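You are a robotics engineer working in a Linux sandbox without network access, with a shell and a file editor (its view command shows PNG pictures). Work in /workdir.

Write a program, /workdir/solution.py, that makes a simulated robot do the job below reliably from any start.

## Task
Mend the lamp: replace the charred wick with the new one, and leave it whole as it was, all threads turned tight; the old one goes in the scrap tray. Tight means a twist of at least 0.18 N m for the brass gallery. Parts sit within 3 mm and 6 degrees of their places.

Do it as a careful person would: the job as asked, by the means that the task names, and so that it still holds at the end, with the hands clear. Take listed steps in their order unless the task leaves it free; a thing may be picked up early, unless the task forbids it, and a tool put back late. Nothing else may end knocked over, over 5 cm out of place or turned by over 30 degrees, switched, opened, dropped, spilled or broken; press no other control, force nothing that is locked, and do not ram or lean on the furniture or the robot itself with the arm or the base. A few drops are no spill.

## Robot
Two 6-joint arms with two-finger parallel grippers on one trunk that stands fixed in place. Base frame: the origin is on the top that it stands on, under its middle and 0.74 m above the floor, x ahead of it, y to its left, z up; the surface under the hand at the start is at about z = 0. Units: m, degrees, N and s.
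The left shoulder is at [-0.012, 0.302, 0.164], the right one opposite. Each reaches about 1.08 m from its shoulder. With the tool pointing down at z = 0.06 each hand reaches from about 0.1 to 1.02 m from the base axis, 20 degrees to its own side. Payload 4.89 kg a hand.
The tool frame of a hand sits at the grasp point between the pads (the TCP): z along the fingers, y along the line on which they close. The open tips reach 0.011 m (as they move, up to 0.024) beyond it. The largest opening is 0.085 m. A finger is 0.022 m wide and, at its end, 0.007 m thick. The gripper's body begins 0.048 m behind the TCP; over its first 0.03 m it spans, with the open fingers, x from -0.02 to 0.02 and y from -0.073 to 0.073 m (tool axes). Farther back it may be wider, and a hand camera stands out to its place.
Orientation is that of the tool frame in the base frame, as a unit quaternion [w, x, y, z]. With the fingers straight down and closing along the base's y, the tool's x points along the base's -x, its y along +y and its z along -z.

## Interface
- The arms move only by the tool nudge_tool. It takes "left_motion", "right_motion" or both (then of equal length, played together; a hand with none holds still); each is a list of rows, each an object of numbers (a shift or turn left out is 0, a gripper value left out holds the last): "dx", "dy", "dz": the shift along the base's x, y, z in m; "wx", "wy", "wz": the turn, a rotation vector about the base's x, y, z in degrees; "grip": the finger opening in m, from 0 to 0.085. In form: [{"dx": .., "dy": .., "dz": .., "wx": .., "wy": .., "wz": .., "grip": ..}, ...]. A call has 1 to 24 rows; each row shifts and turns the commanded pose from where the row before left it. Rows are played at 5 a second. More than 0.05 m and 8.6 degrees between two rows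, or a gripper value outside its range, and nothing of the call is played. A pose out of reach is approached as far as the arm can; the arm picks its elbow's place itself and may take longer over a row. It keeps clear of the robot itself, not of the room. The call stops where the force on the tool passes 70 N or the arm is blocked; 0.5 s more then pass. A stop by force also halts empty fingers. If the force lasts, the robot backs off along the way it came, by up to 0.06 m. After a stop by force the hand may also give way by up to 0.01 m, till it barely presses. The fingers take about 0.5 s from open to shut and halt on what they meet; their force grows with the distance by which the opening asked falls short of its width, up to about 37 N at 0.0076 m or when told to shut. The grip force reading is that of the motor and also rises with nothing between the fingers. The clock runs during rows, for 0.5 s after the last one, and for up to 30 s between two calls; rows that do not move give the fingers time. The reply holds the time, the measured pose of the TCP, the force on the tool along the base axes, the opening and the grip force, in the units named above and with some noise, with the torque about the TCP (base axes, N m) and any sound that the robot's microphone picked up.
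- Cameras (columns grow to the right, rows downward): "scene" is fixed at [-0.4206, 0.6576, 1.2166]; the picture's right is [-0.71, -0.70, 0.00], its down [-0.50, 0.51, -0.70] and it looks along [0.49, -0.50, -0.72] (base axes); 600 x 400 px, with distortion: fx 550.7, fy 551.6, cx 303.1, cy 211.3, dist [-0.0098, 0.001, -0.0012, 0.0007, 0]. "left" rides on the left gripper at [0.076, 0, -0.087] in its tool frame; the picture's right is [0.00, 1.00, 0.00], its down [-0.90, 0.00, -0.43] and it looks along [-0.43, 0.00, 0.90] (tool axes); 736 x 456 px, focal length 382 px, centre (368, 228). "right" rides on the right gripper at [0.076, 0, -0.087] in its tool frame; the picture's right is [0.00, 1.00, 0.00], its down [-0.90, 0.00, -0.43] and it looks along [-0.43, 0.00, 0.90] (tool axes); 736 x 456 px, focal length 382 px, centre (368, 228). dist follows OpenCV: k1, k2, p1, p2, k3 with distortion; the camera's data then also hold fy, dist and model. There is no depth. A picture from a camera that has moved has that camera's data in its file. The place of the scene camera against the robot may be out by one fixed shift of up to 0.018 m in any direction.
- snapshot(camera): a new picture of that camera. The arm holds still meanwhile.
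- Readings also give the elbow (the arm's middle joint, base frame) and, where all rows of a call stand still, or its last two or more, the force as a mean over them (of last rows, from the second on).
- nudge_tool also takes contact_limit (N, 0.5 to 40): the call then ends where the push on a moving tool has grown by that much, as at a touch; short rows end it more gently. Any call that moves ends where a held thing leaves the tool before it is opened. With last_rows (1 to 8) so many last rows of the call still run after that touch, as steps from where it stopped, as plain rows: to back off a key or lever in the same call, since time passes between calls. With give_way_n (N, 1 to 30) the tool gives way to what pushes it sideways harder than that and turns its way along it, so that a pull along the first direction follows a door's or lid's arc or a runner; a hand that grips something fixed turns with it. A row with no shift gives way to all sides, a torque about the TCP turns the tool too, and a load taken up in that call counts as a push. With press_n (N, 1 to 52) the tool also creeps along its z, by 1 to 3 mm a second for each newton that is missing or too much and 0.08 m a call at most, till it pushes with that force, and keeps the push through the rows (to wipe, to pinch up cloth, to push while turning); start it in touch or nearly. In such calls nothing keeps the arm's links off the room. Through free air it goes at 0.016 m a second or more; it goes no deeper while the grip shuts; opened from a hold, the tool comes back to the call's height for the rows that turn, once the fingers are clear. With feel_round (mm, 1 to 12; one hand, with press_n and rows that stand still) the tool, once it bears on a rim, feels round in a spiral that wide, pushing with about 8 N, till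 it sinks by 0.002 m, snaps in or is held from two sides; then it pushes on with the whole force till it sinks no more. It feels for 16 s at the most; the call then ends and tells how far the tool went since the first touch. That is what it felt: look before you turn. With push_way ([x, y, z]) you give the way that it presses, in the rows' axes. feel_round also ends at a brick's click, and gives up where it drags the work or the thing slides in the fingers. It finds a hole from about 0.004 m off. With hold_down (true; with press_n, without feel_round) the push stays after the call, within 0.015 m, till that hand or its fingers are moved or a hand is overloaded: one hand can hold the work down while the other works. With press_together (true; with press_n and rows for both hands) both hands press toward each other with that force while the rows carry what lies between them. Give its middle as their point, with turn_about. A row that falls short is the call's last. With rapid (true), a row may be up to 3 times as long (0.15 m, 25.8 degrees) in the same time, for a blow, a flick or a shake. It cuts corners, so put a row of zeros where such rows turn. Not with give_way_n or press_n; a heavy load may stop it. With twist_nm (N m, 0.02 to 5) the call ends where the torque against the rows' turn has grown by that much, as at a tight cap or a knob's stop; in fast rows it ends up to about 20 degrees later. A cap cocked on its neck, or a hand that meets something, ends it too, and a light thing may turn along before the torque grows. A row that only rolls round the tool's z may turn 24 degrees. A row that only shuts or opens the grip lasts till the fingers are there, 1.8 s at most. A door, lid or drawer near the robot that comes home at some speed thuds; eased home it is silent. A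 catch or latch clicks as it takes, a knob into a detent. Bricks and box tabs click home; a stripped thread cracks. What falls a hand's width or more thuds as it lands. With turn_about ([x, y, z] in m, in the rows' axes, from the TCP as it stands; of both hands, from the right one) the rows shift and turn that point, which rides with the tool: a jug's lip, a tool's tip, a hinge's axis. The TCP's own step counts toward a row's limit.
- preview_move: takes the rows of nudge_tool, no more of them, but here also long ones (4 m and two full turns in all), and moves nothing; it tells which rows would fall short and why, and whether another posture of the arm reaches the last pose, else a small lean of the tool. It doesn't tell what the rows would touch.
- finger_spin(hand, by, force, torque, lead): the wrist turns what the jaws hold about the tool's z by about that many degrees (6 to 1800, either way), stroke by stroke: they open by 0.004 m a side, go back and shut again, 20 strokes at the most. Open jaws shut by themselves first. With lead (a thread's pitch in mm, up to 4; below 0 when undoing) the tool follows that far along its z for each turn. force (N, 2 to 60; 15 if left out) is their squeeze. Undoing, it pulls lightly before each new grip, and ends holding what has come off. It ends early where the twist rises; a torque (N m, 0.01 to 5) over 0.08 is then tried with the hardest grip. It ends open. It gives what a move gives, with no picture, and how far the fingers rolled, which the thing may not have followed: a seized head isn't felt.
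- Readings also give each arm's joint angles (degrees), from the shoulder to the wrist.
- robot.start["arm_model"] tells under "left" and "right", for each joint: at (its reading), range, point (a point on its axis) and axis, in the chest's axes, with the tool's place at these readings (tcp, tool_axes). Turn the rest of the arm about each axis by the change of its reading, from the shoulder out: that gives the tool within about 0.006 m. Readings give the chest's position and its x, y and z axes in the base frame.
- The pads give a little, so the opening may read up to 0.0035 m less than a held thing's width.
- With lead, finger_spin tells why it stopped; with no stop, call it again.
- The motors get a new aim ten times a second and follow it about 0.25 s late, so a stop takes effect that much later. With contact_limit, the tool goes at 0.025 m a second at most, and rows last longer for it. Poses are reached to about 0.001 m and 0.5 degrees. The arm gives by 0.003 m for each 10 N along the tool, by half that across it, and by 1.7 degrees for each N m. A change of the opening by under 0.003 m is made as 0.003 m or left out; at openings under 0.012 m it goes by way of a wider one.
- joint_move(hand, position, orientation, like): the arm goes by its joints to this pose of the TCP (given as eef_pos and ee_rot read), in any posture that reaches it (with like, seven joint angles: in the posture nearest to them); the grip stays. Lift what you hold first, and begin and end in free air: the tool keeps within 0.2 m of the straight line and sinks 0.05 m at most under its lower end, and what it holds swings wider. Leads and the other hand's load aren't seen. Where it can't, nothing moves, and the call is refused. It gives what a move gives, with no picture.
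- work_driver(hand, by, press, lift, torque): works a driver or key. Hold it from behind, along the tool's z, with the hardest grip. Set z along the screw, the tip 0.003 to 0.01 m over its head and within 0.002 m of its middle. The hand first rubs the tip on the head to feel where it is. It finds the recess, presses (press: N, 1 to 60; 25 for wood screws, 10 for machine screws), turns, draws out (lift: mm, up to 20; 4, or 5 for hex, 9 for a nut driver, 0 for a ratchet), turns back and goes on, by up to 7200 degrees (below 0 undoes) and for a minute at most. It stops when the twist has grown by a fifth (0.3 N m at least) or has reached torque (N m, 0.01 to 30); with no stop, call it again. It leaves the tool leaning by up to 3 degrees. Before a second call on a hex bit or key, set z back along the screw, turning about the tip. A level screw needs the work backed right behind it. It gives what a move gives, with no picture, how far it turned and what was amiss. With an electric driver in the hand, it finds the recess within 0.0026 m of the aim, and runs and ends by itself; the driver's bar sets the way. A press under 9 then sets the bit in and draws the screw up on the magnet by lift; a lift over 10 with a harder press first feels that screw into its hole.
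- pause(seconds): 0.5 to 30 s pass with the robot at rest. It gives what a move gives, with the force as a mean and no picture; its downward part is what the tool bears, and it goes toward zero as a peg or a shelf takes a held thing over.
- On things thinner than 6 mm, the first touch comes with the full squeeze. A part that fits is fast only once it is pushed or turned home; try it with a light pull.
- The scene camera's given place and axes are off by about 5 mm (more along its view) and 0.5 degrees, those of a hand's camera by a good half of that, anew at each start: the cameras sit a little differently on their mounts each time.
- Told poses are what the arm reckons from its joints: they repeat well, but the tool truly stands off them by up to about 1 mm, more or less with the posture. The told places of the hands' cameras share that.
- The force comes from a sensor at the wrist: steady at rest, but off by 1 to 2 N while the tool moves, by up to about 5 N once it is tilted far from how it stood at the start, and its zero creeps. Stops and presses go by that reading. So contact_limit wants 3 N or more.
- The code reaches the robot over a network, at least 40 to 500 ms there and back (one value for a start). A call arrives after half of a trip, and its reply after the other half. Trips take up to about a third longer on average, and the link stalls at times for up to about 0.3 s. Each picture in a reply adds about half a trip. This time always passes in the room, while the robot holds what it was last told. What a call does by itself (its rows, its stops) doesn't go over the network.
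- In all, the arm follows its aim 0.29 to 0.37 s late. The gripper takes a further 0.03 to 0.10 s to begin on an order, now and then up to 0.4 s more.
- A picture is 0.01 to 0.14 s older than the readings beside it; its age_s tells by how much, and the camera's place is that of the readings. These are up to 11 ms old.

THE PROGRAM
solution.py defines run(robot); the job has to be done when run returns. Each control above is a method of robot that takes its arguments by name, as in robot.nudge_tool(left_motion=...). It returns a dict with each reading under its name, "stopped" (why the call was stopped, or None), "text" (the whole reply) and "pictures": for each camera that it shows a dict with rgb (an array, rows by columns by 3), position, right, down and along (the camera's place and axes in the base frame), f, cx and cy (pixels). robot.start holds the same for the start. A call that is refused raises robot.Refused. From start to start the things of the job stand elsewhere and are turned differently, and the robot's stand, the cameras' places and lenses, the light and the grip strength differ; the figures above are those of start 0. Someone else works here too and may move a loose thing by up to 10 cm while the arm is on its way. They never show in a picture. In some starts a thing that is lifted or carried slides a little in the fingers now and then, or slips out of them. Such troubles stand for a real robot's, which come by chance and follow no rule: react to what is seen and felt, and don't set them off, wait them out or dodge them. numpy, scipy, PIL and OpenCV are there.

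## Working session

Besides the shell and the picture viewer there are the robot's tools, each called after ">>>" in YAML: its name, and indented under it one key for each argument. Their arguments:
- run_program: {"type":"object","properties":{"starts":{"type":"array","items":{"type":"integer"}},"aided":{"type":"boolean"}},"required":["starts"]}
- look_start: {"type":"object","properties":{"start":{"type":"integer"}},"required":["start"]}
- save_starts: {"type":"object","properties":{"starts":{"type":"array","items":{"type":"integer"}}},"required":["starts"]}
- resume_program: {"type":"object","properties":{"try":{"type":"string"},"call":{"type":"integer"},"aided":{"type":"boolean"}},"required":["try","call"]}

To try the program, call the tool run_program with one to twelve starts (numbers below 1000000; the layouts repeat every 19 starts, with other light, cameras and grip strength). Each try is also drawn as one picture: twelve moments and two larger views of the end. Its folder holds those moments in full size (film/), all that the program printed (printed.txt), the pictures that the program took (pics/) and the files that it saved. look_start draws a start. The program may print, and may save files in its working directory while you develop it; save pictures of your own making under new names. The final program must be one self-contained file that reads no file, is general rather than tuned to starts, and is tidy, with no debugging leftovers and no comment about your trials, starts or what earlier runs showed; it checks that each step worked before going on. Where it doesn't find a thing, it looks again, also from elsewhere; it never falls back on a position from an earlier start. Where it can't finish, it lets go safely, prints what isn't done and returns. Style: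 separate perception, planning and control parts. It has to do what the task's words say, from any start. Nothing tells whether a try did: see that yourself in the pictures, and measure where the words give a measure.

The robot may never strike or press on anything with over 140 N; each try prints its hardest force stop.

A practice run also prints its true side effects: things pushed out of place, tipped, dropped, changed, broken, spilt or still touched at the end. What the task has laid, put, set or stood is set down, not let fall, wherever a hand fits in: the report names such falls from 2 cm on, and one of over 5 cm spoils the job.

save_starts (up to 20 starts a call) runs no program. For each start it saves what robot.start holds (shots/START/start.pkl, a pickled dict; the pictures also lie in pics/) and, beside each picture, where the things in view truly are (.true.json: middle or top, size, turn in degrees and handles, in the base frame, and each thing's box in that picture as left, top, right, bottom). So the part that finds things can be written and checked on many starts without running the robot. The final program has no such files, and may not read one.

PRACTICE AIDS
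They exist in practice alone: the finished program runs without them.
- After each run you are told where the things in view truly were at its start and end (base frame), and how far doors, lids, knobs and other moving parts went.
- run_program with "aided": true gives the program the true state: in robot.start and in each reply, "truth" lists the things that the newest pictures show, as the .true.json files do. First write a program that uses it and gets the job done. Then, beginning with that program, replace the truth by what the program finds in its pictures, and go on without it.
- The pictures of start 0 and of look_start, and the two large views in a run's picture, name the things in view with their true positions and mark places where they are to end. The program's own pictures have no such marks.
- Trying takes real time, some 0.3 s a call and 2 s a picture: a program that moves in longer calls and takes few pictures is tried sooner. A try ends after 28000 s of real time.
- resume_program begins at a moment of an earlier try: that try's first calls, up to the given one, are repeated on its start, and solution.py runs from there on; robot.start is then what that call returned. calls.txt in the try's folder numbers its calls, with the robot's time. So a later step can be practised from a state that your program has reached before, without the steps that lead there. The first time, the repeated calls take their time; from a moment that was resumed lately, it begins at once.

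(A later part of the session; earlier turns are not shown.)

```bash
cd /workdir; ls; wc -l src/*; cat mk.sh; cat ed.py; cat drop.py
```

```text
bias.py
dev_aim.py
dev_ba.py
dev_col.py
dev_core.py
dev_dims.py
dev_eval.py
dev_map.py
devlib.py
drop.py
e1.py
ed.py
endstate.py
ex1.py
ex10.py
ex11.py
ex12.py
ex13.py
ex2.py
ex3.py
ex4.py
ex5.py
ex6.py
ex7.py
ex8.py
ex9.py
exlib.py
ins.py
ins2.py
mk.sh
pics
runs
shapefit.py
shots
show.sh
solution.py
src
src_bak_019
src_bak_021
src_bak_024
src_bak_031
start0
t1.py
t10.py
t11.py
t12.py
t13.py
t14.py
t15.py
t16.py
t17.py
t18.py
t19.py
t2.py
t20.py
t21.py
t3.py
t4.py
t5.py
t6.py
t7.py
t8.py
t9.py
topple.py
topple2.py
topple3.py
viz
  116 src/a_head.py
  168 src/b_things.py
  387 src/c_percep.py
  328 src/d_plan.py
  192 src/e_ctrl.py
  454 src/f_job.py
   82 src/z_debug.py
 1727 total
#!/bin/bash
cd /workdir
if [ "$1" = final ]; then cat src/[a-f]_*.py > solution.py; else cat src/[a-f]_*.py src/z_debug.py > solution.py; fi
python -c "import solution"
def sub(path,old,new,count=1):
    s=open(path).read(); assert s.count(old)>=1,(path,old); assert count!=1 or s.count(old)==1,(path,old,s.count(old)); open(path,'w').write(s.replace(old,new))
def between(path,a,b,new):
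    s=open(path).read(); i=s.index(a); j=s.index(b,i) if b else len(s); open(path,'w').write(s[:i]+new+s[j:])
A,B,C,D,E_,F,Z=('src/a_head.py','src/b_things.py','src/c_percep.py','src/d_plan.py','src/e_ctrl.py','src/f_job.py','src/z_debug.py')

_rng=np.random.default_rng(); _drop={'on':None}
_play=Arm.play
def play(self,rows,**o):
    d=_drop['on']
    if d and self.load and self.load.part is d[0] and self.load.part not in _spy[-1].m.world.fitted and self.carried.foot[2]>0.015:
        rows=np.array(rows); far=np.linalg.norm(rows[:,:3],axis=1).cumsum()
        if far[-1]>d[1]:
            k=int(np.searchsorted(far,d[1])); _drop['on']=None
            if k>18: _play(self,rows[:k-8],**o); rows=rows[k-8:]; k=8
            m=self._motion(rows[:k+4]); m['right_motion'][k]['grip']=min(0.085,self.opening+0.03); name=self.load.part.name; self.load=None
            p=self.aim.position+rows[:max(k-1,0),:3].sum(0)
            self.reply=self._call('nudge_tool',**m); self.aim=self.tool; print('>> DROP',name,'at',p*1000)
            raise Trouble('DROPPED '+name)
        d[1]-=far[-1]
    return _play(self,rows,**o)
Arm.play=play
_carry=Mender.carry
_plan={(p,f) for p in DROPS for f in [_rng.choice(['park','fit']) if p not in(NEW_WICK,OLD_WICK) else 'fit' if p is NEW_WICK else 'scrap']}
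def carry(self,part,put,make_room=True):
    name=[n for n in ('park','fit','scrap') if getattr(self,n)==put][0]
    if (part,name) in _plan and make_room:
        _plan.remove((part,name)); _drop['on']=[part,_rng.uniform(0.02,0.42)]
    _carry(self,part,put,make_room)
Mender.carry=carry
```

```bash
cd /workdir; cat src/f_job.py
```

```text
# ---------------------------------------------------------------------------
# The job
# ---------------------------------------------------------------------------

class Scout:
    """Finds things with the hands' cameras and keeps the world up to date."""
    OUTLOOKS = (("right", (0.36, -0.30, 0.42), 90), ("left", (0.33, 0.10, 0.44), -75),
                ("left", (0.22, 0.10, 0.44), 30), ("left", (0.42, 0.50, 0.50), 90),
                ("right", (0.33, -0.20, 0.42), -90), ("right", (0.22, 0.02, 0.42), -90))
    QUARTERS = ((0.2, -0.05), (0.1, 0.15), (0.3, 0.2), (0.48, 0.0), (0.45, -0.3), (0.25, -0.3), (0.35, -0.55))

    def __init__(self, mover):
        self.mover, self.arm, self.world = mover, mover.arm, mover.world
        self.doubt = MOUNT_DOUBT

    def survey(self):
        """Looks over the table from both hands and notes where everything is."""
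        world, views = self.world, []
        for side, position, azimuth in self.OUTLOOKS:
            arm = self.arm if side == "right" else self.mover.other
            arm.follow(arm.linkage.sweep(arm.aim, Tool(np.array(position), facing(azimuth)), 0.045))
            views.append(arm.look())
        self.mover.rest_other()
        world.table = TableMap(views)
        x = world.table.points[..., 0]
        leaflet, clear = world.table.find_rectangle(LEAFLET_SIZE, range(-135, -44, 2), (x > 0.2) & (x < 0.55), True)
        world.leaflet = leaflet if clear > 1.0 else None
        if not any(self.find_lamp(view) for view in views):
            self.search("lamp", self.find_lamp)
        if not self.find_tray(*views):
            self.search("scrap tray", self.find_tray)
        if not self.find_loose(NEW_WICK, views):
            self.search(NEW_WICK.name, lambda view: self.find_loose(NEW_WICK, [view]))

    def calibrate(self):
        """Finds the hand camera's true mount by looking at the lamp from all round."""
        arm, world = self.arm, self.world
        for _ in range(3):
            self.look_at_lamp(0.36)
            views = []
            for k, roll in enumerate(np.linspace(*world.free_rolls(0.29, Arm.WIDE)[::-1], 7)):
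                arm.follow(arm.linkage.sweep(arm.aim, world.over_lamp(0.36 if k % 2 else 0.29, roll), 0.04))
                views.append(arm.look())
            mount, lamp, share = calibrate(views, world.lamp_shape, world.lamp)
            if share > 0.48:
                arm.mount, world.lamp, self.doubt = mount, lamp, 0.0
                return
        raise Trouble("the hand's camera could not be checked against the lamp")

    def search(self, name, find, *likely):
        """Looks from all round the likely places, and then over the whole table, till find takes a view."""
        places = [(place, 0.2, azimuth) for place in likely for azimuth in (0, 120, 240)]
        places += [(place, 0.32, azimuth) for azimuth in (-90, 90) for place in self.QUARTERS]
        for place, height, azimuth in places:
            options = [(abs(swing) / 45 + 15 * rise + 25 * back,
                        Tool(level(place, height + rise) + back * heading(azimuth + swing), facing(azimuth + swing)))
                       for swing in (0, -45, 45) for rise in (0.0, 0.06, 0.12) for back in (0.0, 0.08, 0.16)]
            try:
                self.mover.go_to_best(options)
            except Blocked:
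                continue
            if find(self.arm.look()):
                return
        raise Trouble(f"the {name} is not to be found")

    def find_lamp(self, view):
        """Notes the lamp's place if the view shows it."""
        world = self.world
        areas = [(place, 0.06) for place in sightings(view, SHADE) if SHADE in world.fitted]
        if world.lamp is not None:
            areas = [(world.lamp.foot, 0.025)] + areas + [(world.lamp.foot, 0.15)]
        for place, radius in areas:
            pose, share = upright(view, world.lamp_shape, place, radius, self.doubt)
            if share > 0.42:
                world.lamp = standing(level(pose.foot))
                return True
        return False

    def find_tray(self, *views):
        """Notes the tray's place if the views show it."""
        world, rims = self.world, TableMap(views, TRAY_HEIGHT)
        taken = [world.lamp.foot, np.zeros(3), self.arm.linkage.shoulder, self.mover.other.linkage.shoulder]
        taken += [world.loose[SHADE].foot] if SHADE in world.loose else []
        allowed = np.all([np.linalg.norm(rims.points - level(place), axis=2) > 0.1 for place in taken], axis=0)
        tray, clear = rims.find_rectangle(TRAY_SIZE, range(0, 180, 4), allowed)
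        if clear > 1.3:
            world.tray = tray
        return clear > 1.3

    def find_loose(self, part, views, near=None):
        """Notes the part's pose if the views show it standing or lying on the table."""
        world = self.world
        fits = [(merit, pose) for view in views
                for merit, pose in loose_fits(view.behind(world.bodies(part)), part, near, world.tray)
                if world.gaps(np.r_[pose.at(part.shape.height / 2), 0][None], (part,))[0] > 0.005]
        if fits:
            world.loose[part] = max(fits, key=lambda fit: fit[0])[1]
        return bool(fits)

    def locate(self, part):
        """Looks for a part that is not where it was: back on the lamp, below the hand, or anywhere."""
        world, near = self.world, self.arm.tool.position
        by_lamp = np.linalg.norm((near - world.lamp.foot)[:2]) < 0.05

        def find(view):
            if by_lamp and in_lamp(view, part, world.lamp):
                world.fitted.append(part)
                return True
            return self.find_loose(part, [view], near)

        world.forget(part)
        if world.clearance([self.arm.tool], Arm.WIDE) > 0.005:
            self.arm.open_to(Arm.WIDE)
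        if not find(self.arm.look()):
            self.search(part.name, find, near, world.tray.middle)

    def is_in_place(self, part):
        """Whether a new picture shows the loose part about where it is thought to be; notes its exact pose."""
        known = self.world.loose[part]
        view = self.arm.look()
        fit = recognise(view if tilt_of(known.axis) < 30 else view.into_tray(self.world.tray), part, [known], 0.012)
        if fit:
            self.world.loose[part] = fit[0]
        return bool(fit) and np.linalg.norm(fit[0].foot - known.foot) < 0.008

    def look_at_lamp(self, height):
        """Goes over the lamp and notes its exact place, following it if it has been moved."""
        world = self.world
        for _ in range(4):
            before = world.lamp
            self.mover.go_over(before.foot, height, (FONT,))
            view = self.arm.look()
            if not self.find_lamp(view):
                self.search("lamp", self.find_lamp, before.foot)
            elif np.linalg.norm(world.lamp.foot - before.foot) < 0.008:
                return view
        raise Trouble("the lamp's place is not certain")

    def look_past_shade(self, height):
        """Goes over the lamp with the shade, which hides it from there, after a look from beside."""
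        arm, world, before = self.arm, self.world, self.world.lamp
        places = [(level(before.foot, height) + 0.2 * heading(azimuth + side) + 0.06 * heading(azimuth), azimuth)
                  for azimuth in range(0, 360, 30) for side in (-90, 90)]
        self.mover.go_to_best([(np.linalg.norm(place - arm.aim.position), Tool(place, facing(azimuth)))
                               for place, azimuth in places])
        if not self.find_lamp(arm.look()):
            self.search("lamp", self.find_lamp, before.foot)
        if np.linalg.norm(world.lamp.foot - before.foot) < 0.003:
            world.lamp = before
        self.mover.go_over(world.lamp.foot, height, (FONT,))
        arm.look()

    def look_at_top(self):
        """The pose of the lamp's topmost part, or None if it is gone."""
        world, part = self.world, self.world.fitted[-1]
        self.arm.open_to(Arm.WIDE)
        view = self.look_at_lamp(max(part.seat + part.hold + 0.06, world.lamp_shape.height + 0.04))
        return in_lamp(view, part, world.lamp)

    def look_at_tray(self):
        """Goes over the tray and notes its exact place, following it if it has been moved."""
        world = self.world
        for _ in range(4):
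            before = world.tray
            self.mover.go_over(before.middle, 0.27)
            if not self.find_tray(self.arm.look()):
                self.search("scrap tray", self.find_tray, before.middle)
            elif np.linalg.norm(world.tray.middle - before.middle) < 0.02:
                return
        raise Trouble("the scrap tray's place is not certain")


class Mender:
    """Does the job with the right hand; the left one only helps to look."""
    ATTEMPTS = 8
    ASKEW = 6.0              # a part that leans more in the fingers is taken anew before it is fitted
    TIGHT, FIRM = 0.22, 0.28  # twists on the gallery in N m: enough, and aimed for

    def __init__(self, robot):
        self.arm = Arm(robot, "right")
        self.world = World(self.arm.linkage)
        self.mover = Mover(self.arm, Arm(robot, "left"), self.world)
        self.scout = Scout(self.mover)
        self.steps = [(f"take off the {part.name}", part, self.park) for part in (SHADE, CHIMNEY, THIMBLE, GALLERY)]
        self.steps += [("put the charred wick in the scrap tray", OLD_WICK, self.scrap)]
        self.steps += [(f"fit the {part.name}", part, self.fit)
                       for part in (NEW_WICK, GALLERY, THIMBLE, CHIMNEY, SHADE)]

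    def mend(self):
        self.scout.survey()
        self.scout.calibrate()
        while self.steps:
            self.carry(*self.steps[0][1:])
            del self.steps[0]
        self.review()
        self.mover.withdraw()

    def review(self):
        """Makes sure that the charred wick is still in the tray."""
        self.scout.look_at_tray()
        if not self.scout.is_in_place(OLD_WICK):
            self.scout.locate(OLD_WICK)
        if not self.world.tray.contains(self.world.loose[OLD_WICK].at(SLEEVE.height / 2)):
            self.carry(OLD_WICK, self.scrap)

    def give_up(self, reason):
        """Sets down what is held, takes the hand away and tells what is left."""
        print(f"Stopped: {reason}.")
        for step in (self.back_off, self.set_aside, self.mover.withdraw):
            try:
                step()
            except Trouble as trouble:
                print(f"While clearing up: {trouble}.")
        print("Not done: " + ("; ".join(step[0] for step in self.steps) or "the last look over the work") + ".")

    def carry(self, part, put, make_room=True):
        """Takes the part from wherever it is and puts it where it belongs, trying again after trouble."""
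        for attempt in range(self.ATTEMPTS):
            try:
                if attempt:
                    self.back_off()
                if self.arm.load is None:
                    self.take(part)
                put(part)
                return
            except Trouble as trouble:
                print(f"Setback: {trouble}.")
                if isinstance(trouble, Blocked) and part in self.world.loose:
                    for neighbour in self.world.neighbours(part)[:1] if make_room else ():
                        self.carry(neighbour, self.park, make_room=False)
                    self.world.forget(part)
        raise Trouble(f"there were too many setbacks with the {part.name}")

    def back_off(self):
        """Draws the hand back from where a step failed; only a load that is free comes along."""
        arm = self.arm
        if arm.load is None or arm.load.part in self.world.fitted:
            arm.let_go()
        if self.world.clearance([arm.tool], arm.opening, arm.load) < 0.04 or arm.tool.position[2] < 0.15:
            arm.slide(-0.06 * arm.tool.rotation[:, 2], 0.005, 8.0)

    def set_aside(self):
        if self.arm.load:
            self.park(self.arm.load.part)

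    # Taking

    def take(self, part):
        if part not in self.world.fitted and part not in self.world.loose:
            self.scout.locate(part)
        if part in self.world.fitted:
            self.take_from_lamp(part)
        else:
            self.take_from_table(part)

    def close_in(self, part, pose, grasp):
        """Lowers the open fingers round the part and grips it."""
        arm = self.arm
        arm.open_to(part.width + 0.02)
        way = max(0.05, (grasp.position - arm.aim.position) @ grasp.rotation[:, 2])
        arm.move(grasp.backed(way))
        met = arm.slide(way * grasp.rotation[:, 2], 0.005, 5.0)
        if met and np.linalg.norm(arm.tool.position - grasp.position) > 0.003:
            raise Trouble(f"the fingers met something beside the {part.name}")
        arm.grip(part, pose)

    def take_from_lamp(self, part):
        arm, world = self.arm, self.world
        pose = self.scout.look_at_top()
        if pose is None:
            world.forget(part)
            raise Trouble(f"the {part.name} does not show on the lamp")
        if world.is_seated(part, pose):
            pose = standing(level(world.lamp.foot, part.seat))
        if part is GALLERY and pose.foot[2] < GALLERY.seat + THREAD_RISE + 0.003:
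            self.unscrew(pose.foot[2] - GALLERY.seat)
        else:
            self.close_in(part, pose, grasp_of(part, pose, bearing(arm.aim.rotation[:, 0])))
        self.lift_out(part)

    def lift_out(self, part):
        """Draws the load up till it is clear of the lamp; leaves it there if it sticks."""
        arm, world, start = self.arm, self.world, self.arm.tool
        world.forget(part)
        if arm.slide((world.lamp_shape.height + 0.004 - arm.carried.foot[2]) * UP, 0.005, part.weight + 3.5):
            world.fitted.append(part)
            arm.slide(min(start.position[2] - arm.tool.position[2], -0.001) * UP, 0.002, 12.0)
            raise Trouble(f"the {part.name} does not come off")
        arm.slide(0.016 * UP, 0.008)

    def take_from_table(self, part):
        arm, world = self.arm, self.world
        for _ in range(4):
            pose = world.loose[part]
            floor = floor_under(pose.at(part.shape.height / 2), world.tray)[2]
            grasp = self.mover.choose(grasps(part, pose, floor), entering, part.width + 0.02, (part,))
            arm.open_to(part.width + 0.02)
            self.mover.travel(grasp.backed(0.15))
            if self.scout.is_in_place(part):
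                arm.move(grasp.following(pose, world.loose[part]).backed(0.06))
                if self.scout.is_in_place(part):
                    break
                arm.move(grasp.backed(0.15))
            self.scout.locate(part)
        else:
            raise Trouble(f"the {part.name}'s place is not certain")
        grasp = grasp.following(pose, world.loose[part])
        self.close_in(part, world.loose.pop(part), grasp)
        arm.slide(-0.03 * grasp.rotation[:, 2], 0.005)
        arm.move(grasp.backed(0.12))

    # Putting

    def set_down(self, part, options):
        """Lowers the load at the best of the (cost, tool) options till it rests there, and lets go."""
        arm, world = self.arm, self.world
        setting = self.mover.choose(options, lowering, part.width + 0.014)
        pose = setting.to_base(arm.load.pose)
        place = level(pose.at(part.shape.height / 2))
        self.mover.travel(lowering(setting)[0])
        view = arm.look()
        if not world.tray.contains(place) and not world.table.still_bare(view, place, part.shape.radius + 0.02):
            raise Trouble(f"the place meant for the {part.name} is taken")
        arm.move(arm.load.setting(pose, setting.rotation).shifted(0.02 * UP))
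        if not arm.slide(-0.028 * UP, 0.002, 3.0) or abs(arm.carried.foot[2] - pose.foot[2]) > 0.008:
            raise Trouble(f"the {part.name} did not come to rest")
        world.loose[part] = pose if tilt_of(pose.axis) > 30 else standing(floor_under(pose.foot, world.tray))
        arm.let_go()
        arm.slide(-0.06 * arm.tool.rotation[:, 2], 0.01)
        if not self.scout.is_in_place(part):
            self.scout.locate(part)

    def park(self, part):
        """Puts the load on a free spot of the table."""
        self.set_down(part, [(0.2 * k + cost, tool) for k, spot in enumerate(self.world.free_spots(part))
                             for cost, tool in self.world.settings(self.arm.load, spot, 15)])

    def scrap(self, part):
        """Puts the load into the tray, near its middle."""
        world = self.world
        self.scout.look_at_tray()
        spots = [world.tray.point(*offset) for offset in product((0, -0.03, 0.03), (0, -0.016, 0.016))]
        self.set_down(part, [(cost + 30 * np.linalg.norm(spot - world.tray.middle), tool) for spot in spots
                             for cost, tool in world.settings(self.arm.load, level(spot, TRAY_FLOOR), 45)])
        if not world.tray.contains(world.loose[part].at(part.shape.height / 2)):
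            raise Trouble(f"the {part.name} is not in the tray")

    def straighten(self, part):
        """Sets the load down and takes it anew till it sits straight in the fingers."""
        for _ in range(6):
            if self.arm.load.lean > self.ASKEW:
                self.park(part)
                self.take(part)

    def fit(self, part):
        """Puts the load into its seat in the lamp, and looks whether it sits right."""
        arm, world = self.arm, self.world
        self.straighten(part)
        if not any(self.insert(part, 0.00045 * np.sqrt(k) * heading(137.5 * k)) for k in range(12)):
            self.park(part)
            self.scout.look_at_lamp(world.lamp_shape.height + 0.06)
            raise Trouble(f"the {part.name} does not go into its seat")
        world.fitted.append(part)
        if part is GALLERY:
            self.screw_tight()
        arm.let_go()
        arm.slide(0.06 * UP, 0.01)
        pose = self.scout.look_at_top()
        if pose is None or not world.is_seated(part, pose):
            raise Trouble(f"the {part.name} does not sit right")

    def insert(self, part, offset):
        """Lowers the load onto the lamp, off its axis by offset; draws it up again unless it goes right in."""
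        arm, world, top = self.arm, self.world, self.world.lamp_shape.height
        look = self.scout.look_past_shade if part is SHADE else self.scout.look_at_lamp
        look(top + 0.027 + arm.load.pose.foot[2])
        if arm.load.lean > self.ASKEW:
            raise Trouble(f"the {part.name} sits askew in the fingers")
        seat = part.seat + (THREAD_RISE if part is GALLERY else 0.0)
        arm.move(arm.load.setting(standing(level(world.lamp.foot + offset, top + 0.008)), arm.aim.rotation))
        met = arm.slide((seat - 0.005 - arm.carried.foot[2]) * UP, 0.003, 3.5)
        if met and arm.carried.foot[2] >= seat + 0.003:
            arm.look()  # the load may have slid down in the fingers
        if met and arm.carried.foot[2] < seat + 0.003:
            return True
        self.lift_out(part)
        return False

    # The gallery's thread

    def grip_gallery(self, undone, roll):
        """Takes a new grip on the gallery, which is turned out of its thread by undone."""
        arm = self.arm
        pose = standing(level(self.world.lamp.foot, GALLERY.seat + THREAD_RISE * np.clip(undone / THREAD_TURN, 0, 1)))
        grasp, holding = self.world.over_lamp(pose.foot[2] + GALLERY.hold, roll), arm.load is not None
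        if holding:
            arm.let_go()
        arm.twist(roll - arm.linkage.roll(arm.aim), 18.0)
        if holding:
            arm.move(grasp)
            arm.grip(GALLERY, pose)
        else:
            self.close_in(GALLERY, pose, grasp)

    def firm_push(self):
        """A push that keeps the lamp from turning along, and that the grip can bear."""
        return float(np.clip(0.5 * self.arm.reading("grip_force"), 8.0, 20.0))

    def unscrew(self, rise):
        """Turns the gallery, which stands this high over its seat, out of its thread and keeps hold of it."""
        arm = self.arm
        low, high = self.world.free_rolls(GALLERY.seat + GALLERY.hold, GALLERY.width + 0.02)
        undone = max(rise - 0.001, 0.0) / THREAD_RISE * THREAD_TURN
        self.grip_gallery(undone, low)
        undone += arm.twist(40, 3.0, press_n=self.firm_push())[0]
        if abs(arm.torque) > self.TIGHT:
            raise Trouble("the gallery does not come loose")
        for _ in range(16):
            undone += arm.twist(high - arm.roll, 18.0, press_n=5.0)[0]
            if undone > THREAD_TURN + 60:
                return
            self.grip_gallery(undone, low)
        raise Trouble("the gallery does not turn")

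    def screw_tight(self):
        """Spins the gallery down its thread, then turns it on in small steps till it is tight."""
        arm = self.arm
        low, high = self.world.free_rolls(GALLERY.seat + GALLERY.hold, GALLERY.width + 0.02)
        undone, met, twists = THREAD_TURN, False, [0.0]
        while undone > 80 and not met:
            self.grip_gallery(undone, high)
            far, met = arm.twist(-min(high - low, undone - 70), 14.5, press_n=8.0, twist_nm=0.15)
            undone -= max(far, 5.0)
        self.grip_gallery(undone, high)
        while twists[-1] < self.FIRM and min(twists[-4:]) < self.TIGHT:
            if undone < -400:
                raise Trouble("the gallery does not come tight")
            if arm.roll < low + 4:
                self.grip_gallery(undone, high)
            arm.twist(-4, 4.0, press_n=self.firm_push())
            undone -= 4
            twists.append(arm.torque)


def run(robot):
    mender = Mender(robot)
    try:
        mender.mend()
    except Trouble as trouble:
        mender.give_up(trouble)
    else:
        print("The lamp is mended, and the charred wick is in the scrap tray.")
```

```bash
cd /workdir; cat src/a_head.py src/b_things.py
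```

```text
"""Mend the oil lamp: take it apart, change the wick and build it up again.

The file has four parts: what the things look like, perception, planning and
control, followed by the job that ties them together. Lengths are in metres,
angles in degrees, and places in the robot's base frame.
"""
import copy
from dataclasses import dataclass
from functools import lru_cache
from itertools import product

import cv2
import numpy as np
from scipy.spatial.transform import Rotation

UP = np.array([0.0, 0.0, 1.0])


class Trouble(Exception):
    """A step did not work."""


class Blocked(Trouble):
    """There is no way for the hand to do what is wanted."""


def unit(v):
    return v / np.linalg.norm(v, axis=-1, keepdims=True)


def heading(degrees):
    """The level unit vector at this angle from the base's x axis."""
    a = np.radians(degrees)
    return np.array([np.cos(a), np.sin(a), 0.0])


def bearing(v):
    """The angle of a vector from the base's x axis, seen from above."""
    return float(np.degrees(np.arctan2(v[1], v[0])))


def wrap(degrees):
    return (degrees + 180.0) % 360.0 - 180.0


def turn(vector):
    """The rotation matrix of a rotation vector in degrees."""
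    return Rotation.from_rotvec(vector, degrees=True).as_matrix()


def level(p, z=0.0):
    """The point at height z straight above or below p."""
    return np.array([p[0], p[1], z], float)


def tipped(axis, start=UP):
    """The shortest rotation that takes the direction start to this axis."""
    hinge = np.cross(start, axis)
    sine = np.linalg.norm(hinge)
    if sine < 1e-9:
        return np.eye(3) if start @ axis > 0 else turn([180.0, 0.0, 0.0])
    return turn(hinge / sine * np.degrees(np.arctan2(sine, start @ axis)))


def tilt_of(axis):
    return float(np.degrees(np.arccos(np.clip(axis[2], -1.0, 1.0))))


@dataclass
class Pose:
    """Where a round thing is: the middle of its foot and the way its axis points."""
    foot: np.ndarray
    axis: np.ndarray

    def at(self, height):
        return self.foot + self.axis * height

    def moved(self, change):
        """Shifted by the first three values, and its axis tipped by the last two."""
        return Pose(self.foot + change[:3], unit(self.axis + tipped(self.axis)[:, :2] @ change[3:5]))


def standing(foot):
    return Pose(np.array(foot, float), UP)


@dataclass
class Tool:
    """A pose of a hand: its grasp point, and its axes as columns."""
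    position: np.ndarray
    rotation: np.ndarray

    def shifted(self, shift):
        return Tool(self.position + shift, self.rotation)

    def backed(self, distance):
        return self.shifted(-distance * self.rotation[:, 2])

    def following(self, old, new):
        """This pose carried along with a thing that has shifted and turned on the table."""
        spin = turn(UP * (bearing(new.axis) - bearing(old.axis)))
        return Tool(new.foot + spin @ (self.position - old.foot), spin @ self.rotation)

    def to_base(self, pose):
        return Pose(self.position + self.rotation @ pose.foot, self.rotation @ pose.axis)

    def to_tool(self, pose):
        return Pose((pose.foot - self.position) @ self.rotation, pose.axis @ self.rotation)


def facing(azimuth, lean=0.0):
    """Fingers down with the camera on the side of azimuth; the hand leans over to that side."""
    x = heading(azimuth)
    y = np.cross(-UP, x)
    return turn(-lean * y) @ np.c_[x, y, -UP]


# ---------------------------------------------------------------------------
# The things
# ---------------------------------------------------------------------------

class Shape:
    """A solid of revolution that stands on z = 0.

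    An outline runs anticlockwise round a cut through the solid, as corners
    (radius, height) in millimetres. A corner with a third value is a rim that
    shows as a line in pictures. Glass outlines hide nothing behind them.
    """
    CELL = 0.00025

    def __init__(self, *outlines, glass=()):
        self.outlines, self.glass = list(outlines), list(glass)
        loops = [np.array([c[:2] for c in o]) / 1000.0 for o in self.outlines + self.glass]
        self.corners = np.vstack(loops)
        self.sides = np.vstack([np.roll(o, -1, axis=0) - o for o in loops])
        self.sides_before = np.vstack([o - np.roll(o, 1, axis=0) for o in loops])
        self.rims = np.array([len(c) > 2 for o in self.outlines + self.glass for c in o])
        self.radius, self.height = self.corners.max(axis=0)
        self.outer = cv2.convexHull(self.corners.astype(np.float32))[:, 0]
        solid = np.zeros((int(self.height / self.CELL) + 4, int(self.radius / self.CELL) + 4), np.uint8)
        for loop in loops[:len(self.outlines)]:
            cv2.fillPoly(solid, [np.round(loop / self.CELL).astype(np.int32)], 1)
        self.solid = cv2.erode(solid, np.ones((3, 3), np.uint8)).astype(bool)

    def carrying(self, other, height):
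        """This shape with another one standing on its axis at the given height."""
        def raised(outlines):
            return [[(c[0], c[1] + 1000.0 * height) + c[2:] for c in o] for o in outlines]
        return Shape(*self.outlines, *raised(other.outlines), glass=self.glass + raised(other.glass))

    def edges(self, eye, spacing):
        """Points and directions of the rims and contours that show from the eye."""
        points, directions = [], []
        reach, facing = np.hypot(eye[0], eye[1]), np.arctan2(eye[1], eye[0])
        for (r, z), side, before, rim in zip(self.corners, self.sides, self.sides_before, self.rims):
            if r > 0:
                a = np.linspace(0, 2 * np.pi, int(np.clip(2 * np.pi * r / spacing, 24, 144)), endpoint=False)
                front = [s[1] * (reach * np.cos(a) - r) - s[0] * (eye[2] - z) > 0 for s in (side, before)]
                a = a[(front[0] | front[1]) if rim else (front[0] ^ front[1])] + facing
                points.append(np.c_[r * np.cos(a), r * np.sin(a), np.full(len(a), z)])
                directions.append(np.c_[-np.sin(a), np.cos(a), np.zeros(len(a))])
            count = int(np.linalg.norm(side) / spacing)
            if count and side[1] > 1e-6:
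                cosine = (r + side[0] / side[1] * (eye[2] - z)) / max(reach, 1e-6)
                along = (np.arange(count)[:, None] + 0.5) / count * side + (r, z)
                for a in facing + np.arccos(cosine) * np.array([-1, 1]) if abs(cosine) < 1 else ():
                    spin = np.array([[np.cos(a), np.sin(a), 0.0], UP])
                    points.append(along @ spin)
                    directions.append(np.tile(unit(side) @ spin, (count, 1)))
        points, directions = np.vstack(points), np.vstack(directions)
        shown = ~self.hides(points, eye)
        return points[shown], directions[shown]

    def hides(self, points, eye):
        """Whether the solid lies between each point and the eye."""
        steps = np.arange(0.001, np.hypot(2 * self.radius, self.height), 0.0012, dtype=np.float32)
        rays = unit(eye - points).astype(np.float32)
        way = points.astype(np.float32)[:, None] + rays[:, None] * steps[:, None]
        rows = np.clip(way[..., 2] / self.CELL + 0.5, -1, self.solid.shape[0] - 1)
        columns = np.minimum(np.hypot(way[..., 0], way[..., 1]) / self.CELL + 0.5, self.solid.shape[1] - 1)
        return self.solid[np.floor(rows).astype(int), columns.astype(int)].any(axis=1)

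    def rings(self, pose, corners=None):
        """For each corner of the outline a ring of points round the solid in this pose."""
        corners = self.corners if corners is None else corners
        points = np.stack([corners[:, :1] * heading(a) + corners[:, 1:] * UP for a in range(0, 360, 30)], axis=1)
        return pose.foot + points @ tipped(pose.axis).T

    def hull(self, pose, margin=0.0):
        """Points that span the solid in this pose, with a margin all round."""
        grown = self.outer + margin * np.sign(self.outer - (0.0, self.height / 2))
        return self.rings(pose, grown).reshape(-1, 3)

    def resting(self, place, tilt=0.0, yaw=0.0):
        """The pose on a level floor, with its middle over the place and its top tilted towards yaw."""
        sine, cosine = np.sin(np.radians(tilt)), np.cos(np.radians(tilt))
        aside = sine * heading(yaw) if tilt else np.zeros(3)
        return Pose(place - aside * self.height / 2 + UP * (self.outer @ (sine, -cosine)).max(), aside + cosine * UP)

    def distance(self, pose, points):
        """How far each point is from the solid's surface."""
        height = (points - pose.foot) @ pose.axis
        radius = np.linalg.norm(points - pose.foot - height[:, None] * pose.axis, axis=1)
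        offset = np.c_[radius, height][:, None] - self.corners
        share = np.clip((offset * self.sides).sum(axis=2) / (self.sides ** 2).sum(axis=1), 0, 1)
        return np.linalg.norm(offset - share[..., None] * self.sides, axis=2).min(axis=1)


@dataclass(frozen=True, eq=False)
class Part:
    """A part of the lamp that comes off."""
    name: str
    shape: Shape
    seat: float     # height of its foot in the lamp
    hold: float     # height of the hand's grasp point over its foot
    width: float    # its width between the fingers
    weight: float   # in newtons
    colours: tuple  # least and greatest warmth, greenness and lightness, against the table's
    steady: float   # a tilt from which it safely rights itself
    fallen: tuple   # the tilts at which it rests when it has fallen over
    plain: float    # the least share of its edges that a picture must show

    @property
    def lying(self):
        """The tilts at which it rests on its side."""
        return [tilt for tilt in self.fallen if tilt < 180]

    def width_in(self, pose):
        """Its width where the fingers take it in this pose; upturned, that is at its foot."""
        corners = self.shape.corners
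        return 2 * corners[corners[:, 1] == 0, 0].max() if tilt_of(pose.axis) > 150 else self.width


RIM = "rim"
FONT = Shape(
    [(0, 0), (59.5, 0), (59.5, 4), (20, 22), (20, 30), (46, 38), (58, 52), (58, 64), (49.3, 77.7), (34, 85),
     (22, 88, RIM), (21.9, 96.8, RIM), (14.3, 96.8, RIM), (14.3, 85), (8, 85), (8, 128.5), (6.5, 130),
     (4.6, 128.3, RIM), (4.6, 100), (0, 100)],
    [(65, 111.8, RIM), (77.7, 111.8), (77.7, 122.5, RIM), (74.9, 122.7, RIM), (73, 119), (73, 115),
     (64.8, 114.8, RIM)])
SLEEVE = Shape([(8.4, 0), (12, 0, RIM), (12, 7.2, RIM), (12, 36, RIM), (8.4, 36, RIM)])

OLD_WICK = Part(
    "charred wick", SLEEVE, seat=0.085, hold=0.042, width=0.024, weight=0.1,
    colours=((0.25, -0.1, -4), (1.2, 0.2, 2)), steady=12, fallen=(90,), plain=0.4)
NEW_WICK = Part(
    "new wick", SLEEVE, seat=0.085, hold=0.042, width=0.024, weight=0.1,
    colours=((0.3, -0.05, -1), (0.9, 0.15, 2)), steady=12, fallen=(90, 180), plain=0.5)
GALLERY = Part(
    "gallery",
    Shape([(22.5, 0, RIM), (27, 0, RIM), (26.9, 38, RIM), (24.3, 38, RIM), (23, 35), (23, 25), (17, 25),
           (17, 37.3, RIM), (13, 42.8, RIM), (9.2, 42.8, RIM), (9.2, 38), (12.8, 36), (12.8, 12.5, RIM),
           (22.5, 12.5, RIM)]),
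    seat=0.085, hold=0.037, width=0.054, weight=1.1,
    colours=((0.8, 0.05, -4), (4, 0.8, 2)), steady=12, fallen=(90, 180), plain=0.45)
THIMBLE = Part(
    "thimble",
    Shape([(0, 0), (4, 0, RIM), (4, 12), (12.9, 12.2, RIM), (13, 13.6, RIM), (8.9, 15), (8.8, 28.5),
           (7.6, 30.2, RIM), (0, 30.2)]),
    seat=0.118, hold=0.0415, width=0.018, weight=0.2,
    colours=((0.25, -0.05, -1.5), (0.8, 0.15, 2)), steady=0, fallen=(54, 105, 180), plain=0.5)
CHIMNEY = Part(
    "chimney",
    Shape(glass=[[(19, 0), (21, 0), (22, 14), (27, 28), (28.4, 40), (24.7, 54), (19.3, 72),
                  (19.4, 135, RIM), (16.2, 135, RIM), (16.2, 72), (25, 40)]]),
    seat=0.110, hold=0.115, width=0.0385, weight=1.2,
    colours=((0.08, -0.02, -0.6), (0.45, 0.1, 0.8)), steady=0, fallen=(95.4,), plain=0.38)
SHADE = Part(
    "shade",
    Shape([(68, 0), (72, 0, RIM), (71.6, 12.3), (66.8, 28), (57.3, 44.2), (44, 58), (27.8, 72.5),
           (28, 88, RIM), (23.8, 88, RIM), (24.3, 73, RIM), (41, 56), (54, 42), (63, 27)]),
    seat=0.115, hold=0.093, width=0.056, weight=2.8,
    colours=((-1, 0.18, -3), (0.5, 2, 2)), steady=0, fallen=(), plain=0.53)

PITCH, THREAD_TURN = 0.002, 1080.0  # the gallery's thread
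THREAD_RISE = PITCH * THREAD_TURN / 360
TRAY_SIZE, TRAY_HEIGHT, TRAY_FLOOR = (0.13, 0.10), 0.025, 0.004
LEAFLET_SIZE, LEAFLET_TOP = (0.42, 0.193), (0.056, 0.265)  # the top edge lies behind the middle


@lru_cache(maxsize=None)
def lamp_with(*parts):
    """The shape of the font with these parts in their seats."""
    return lamp_with(*parts[:-1]).carrying(parts[-1].shape, parts[-1].seat) if parts else FONT
```

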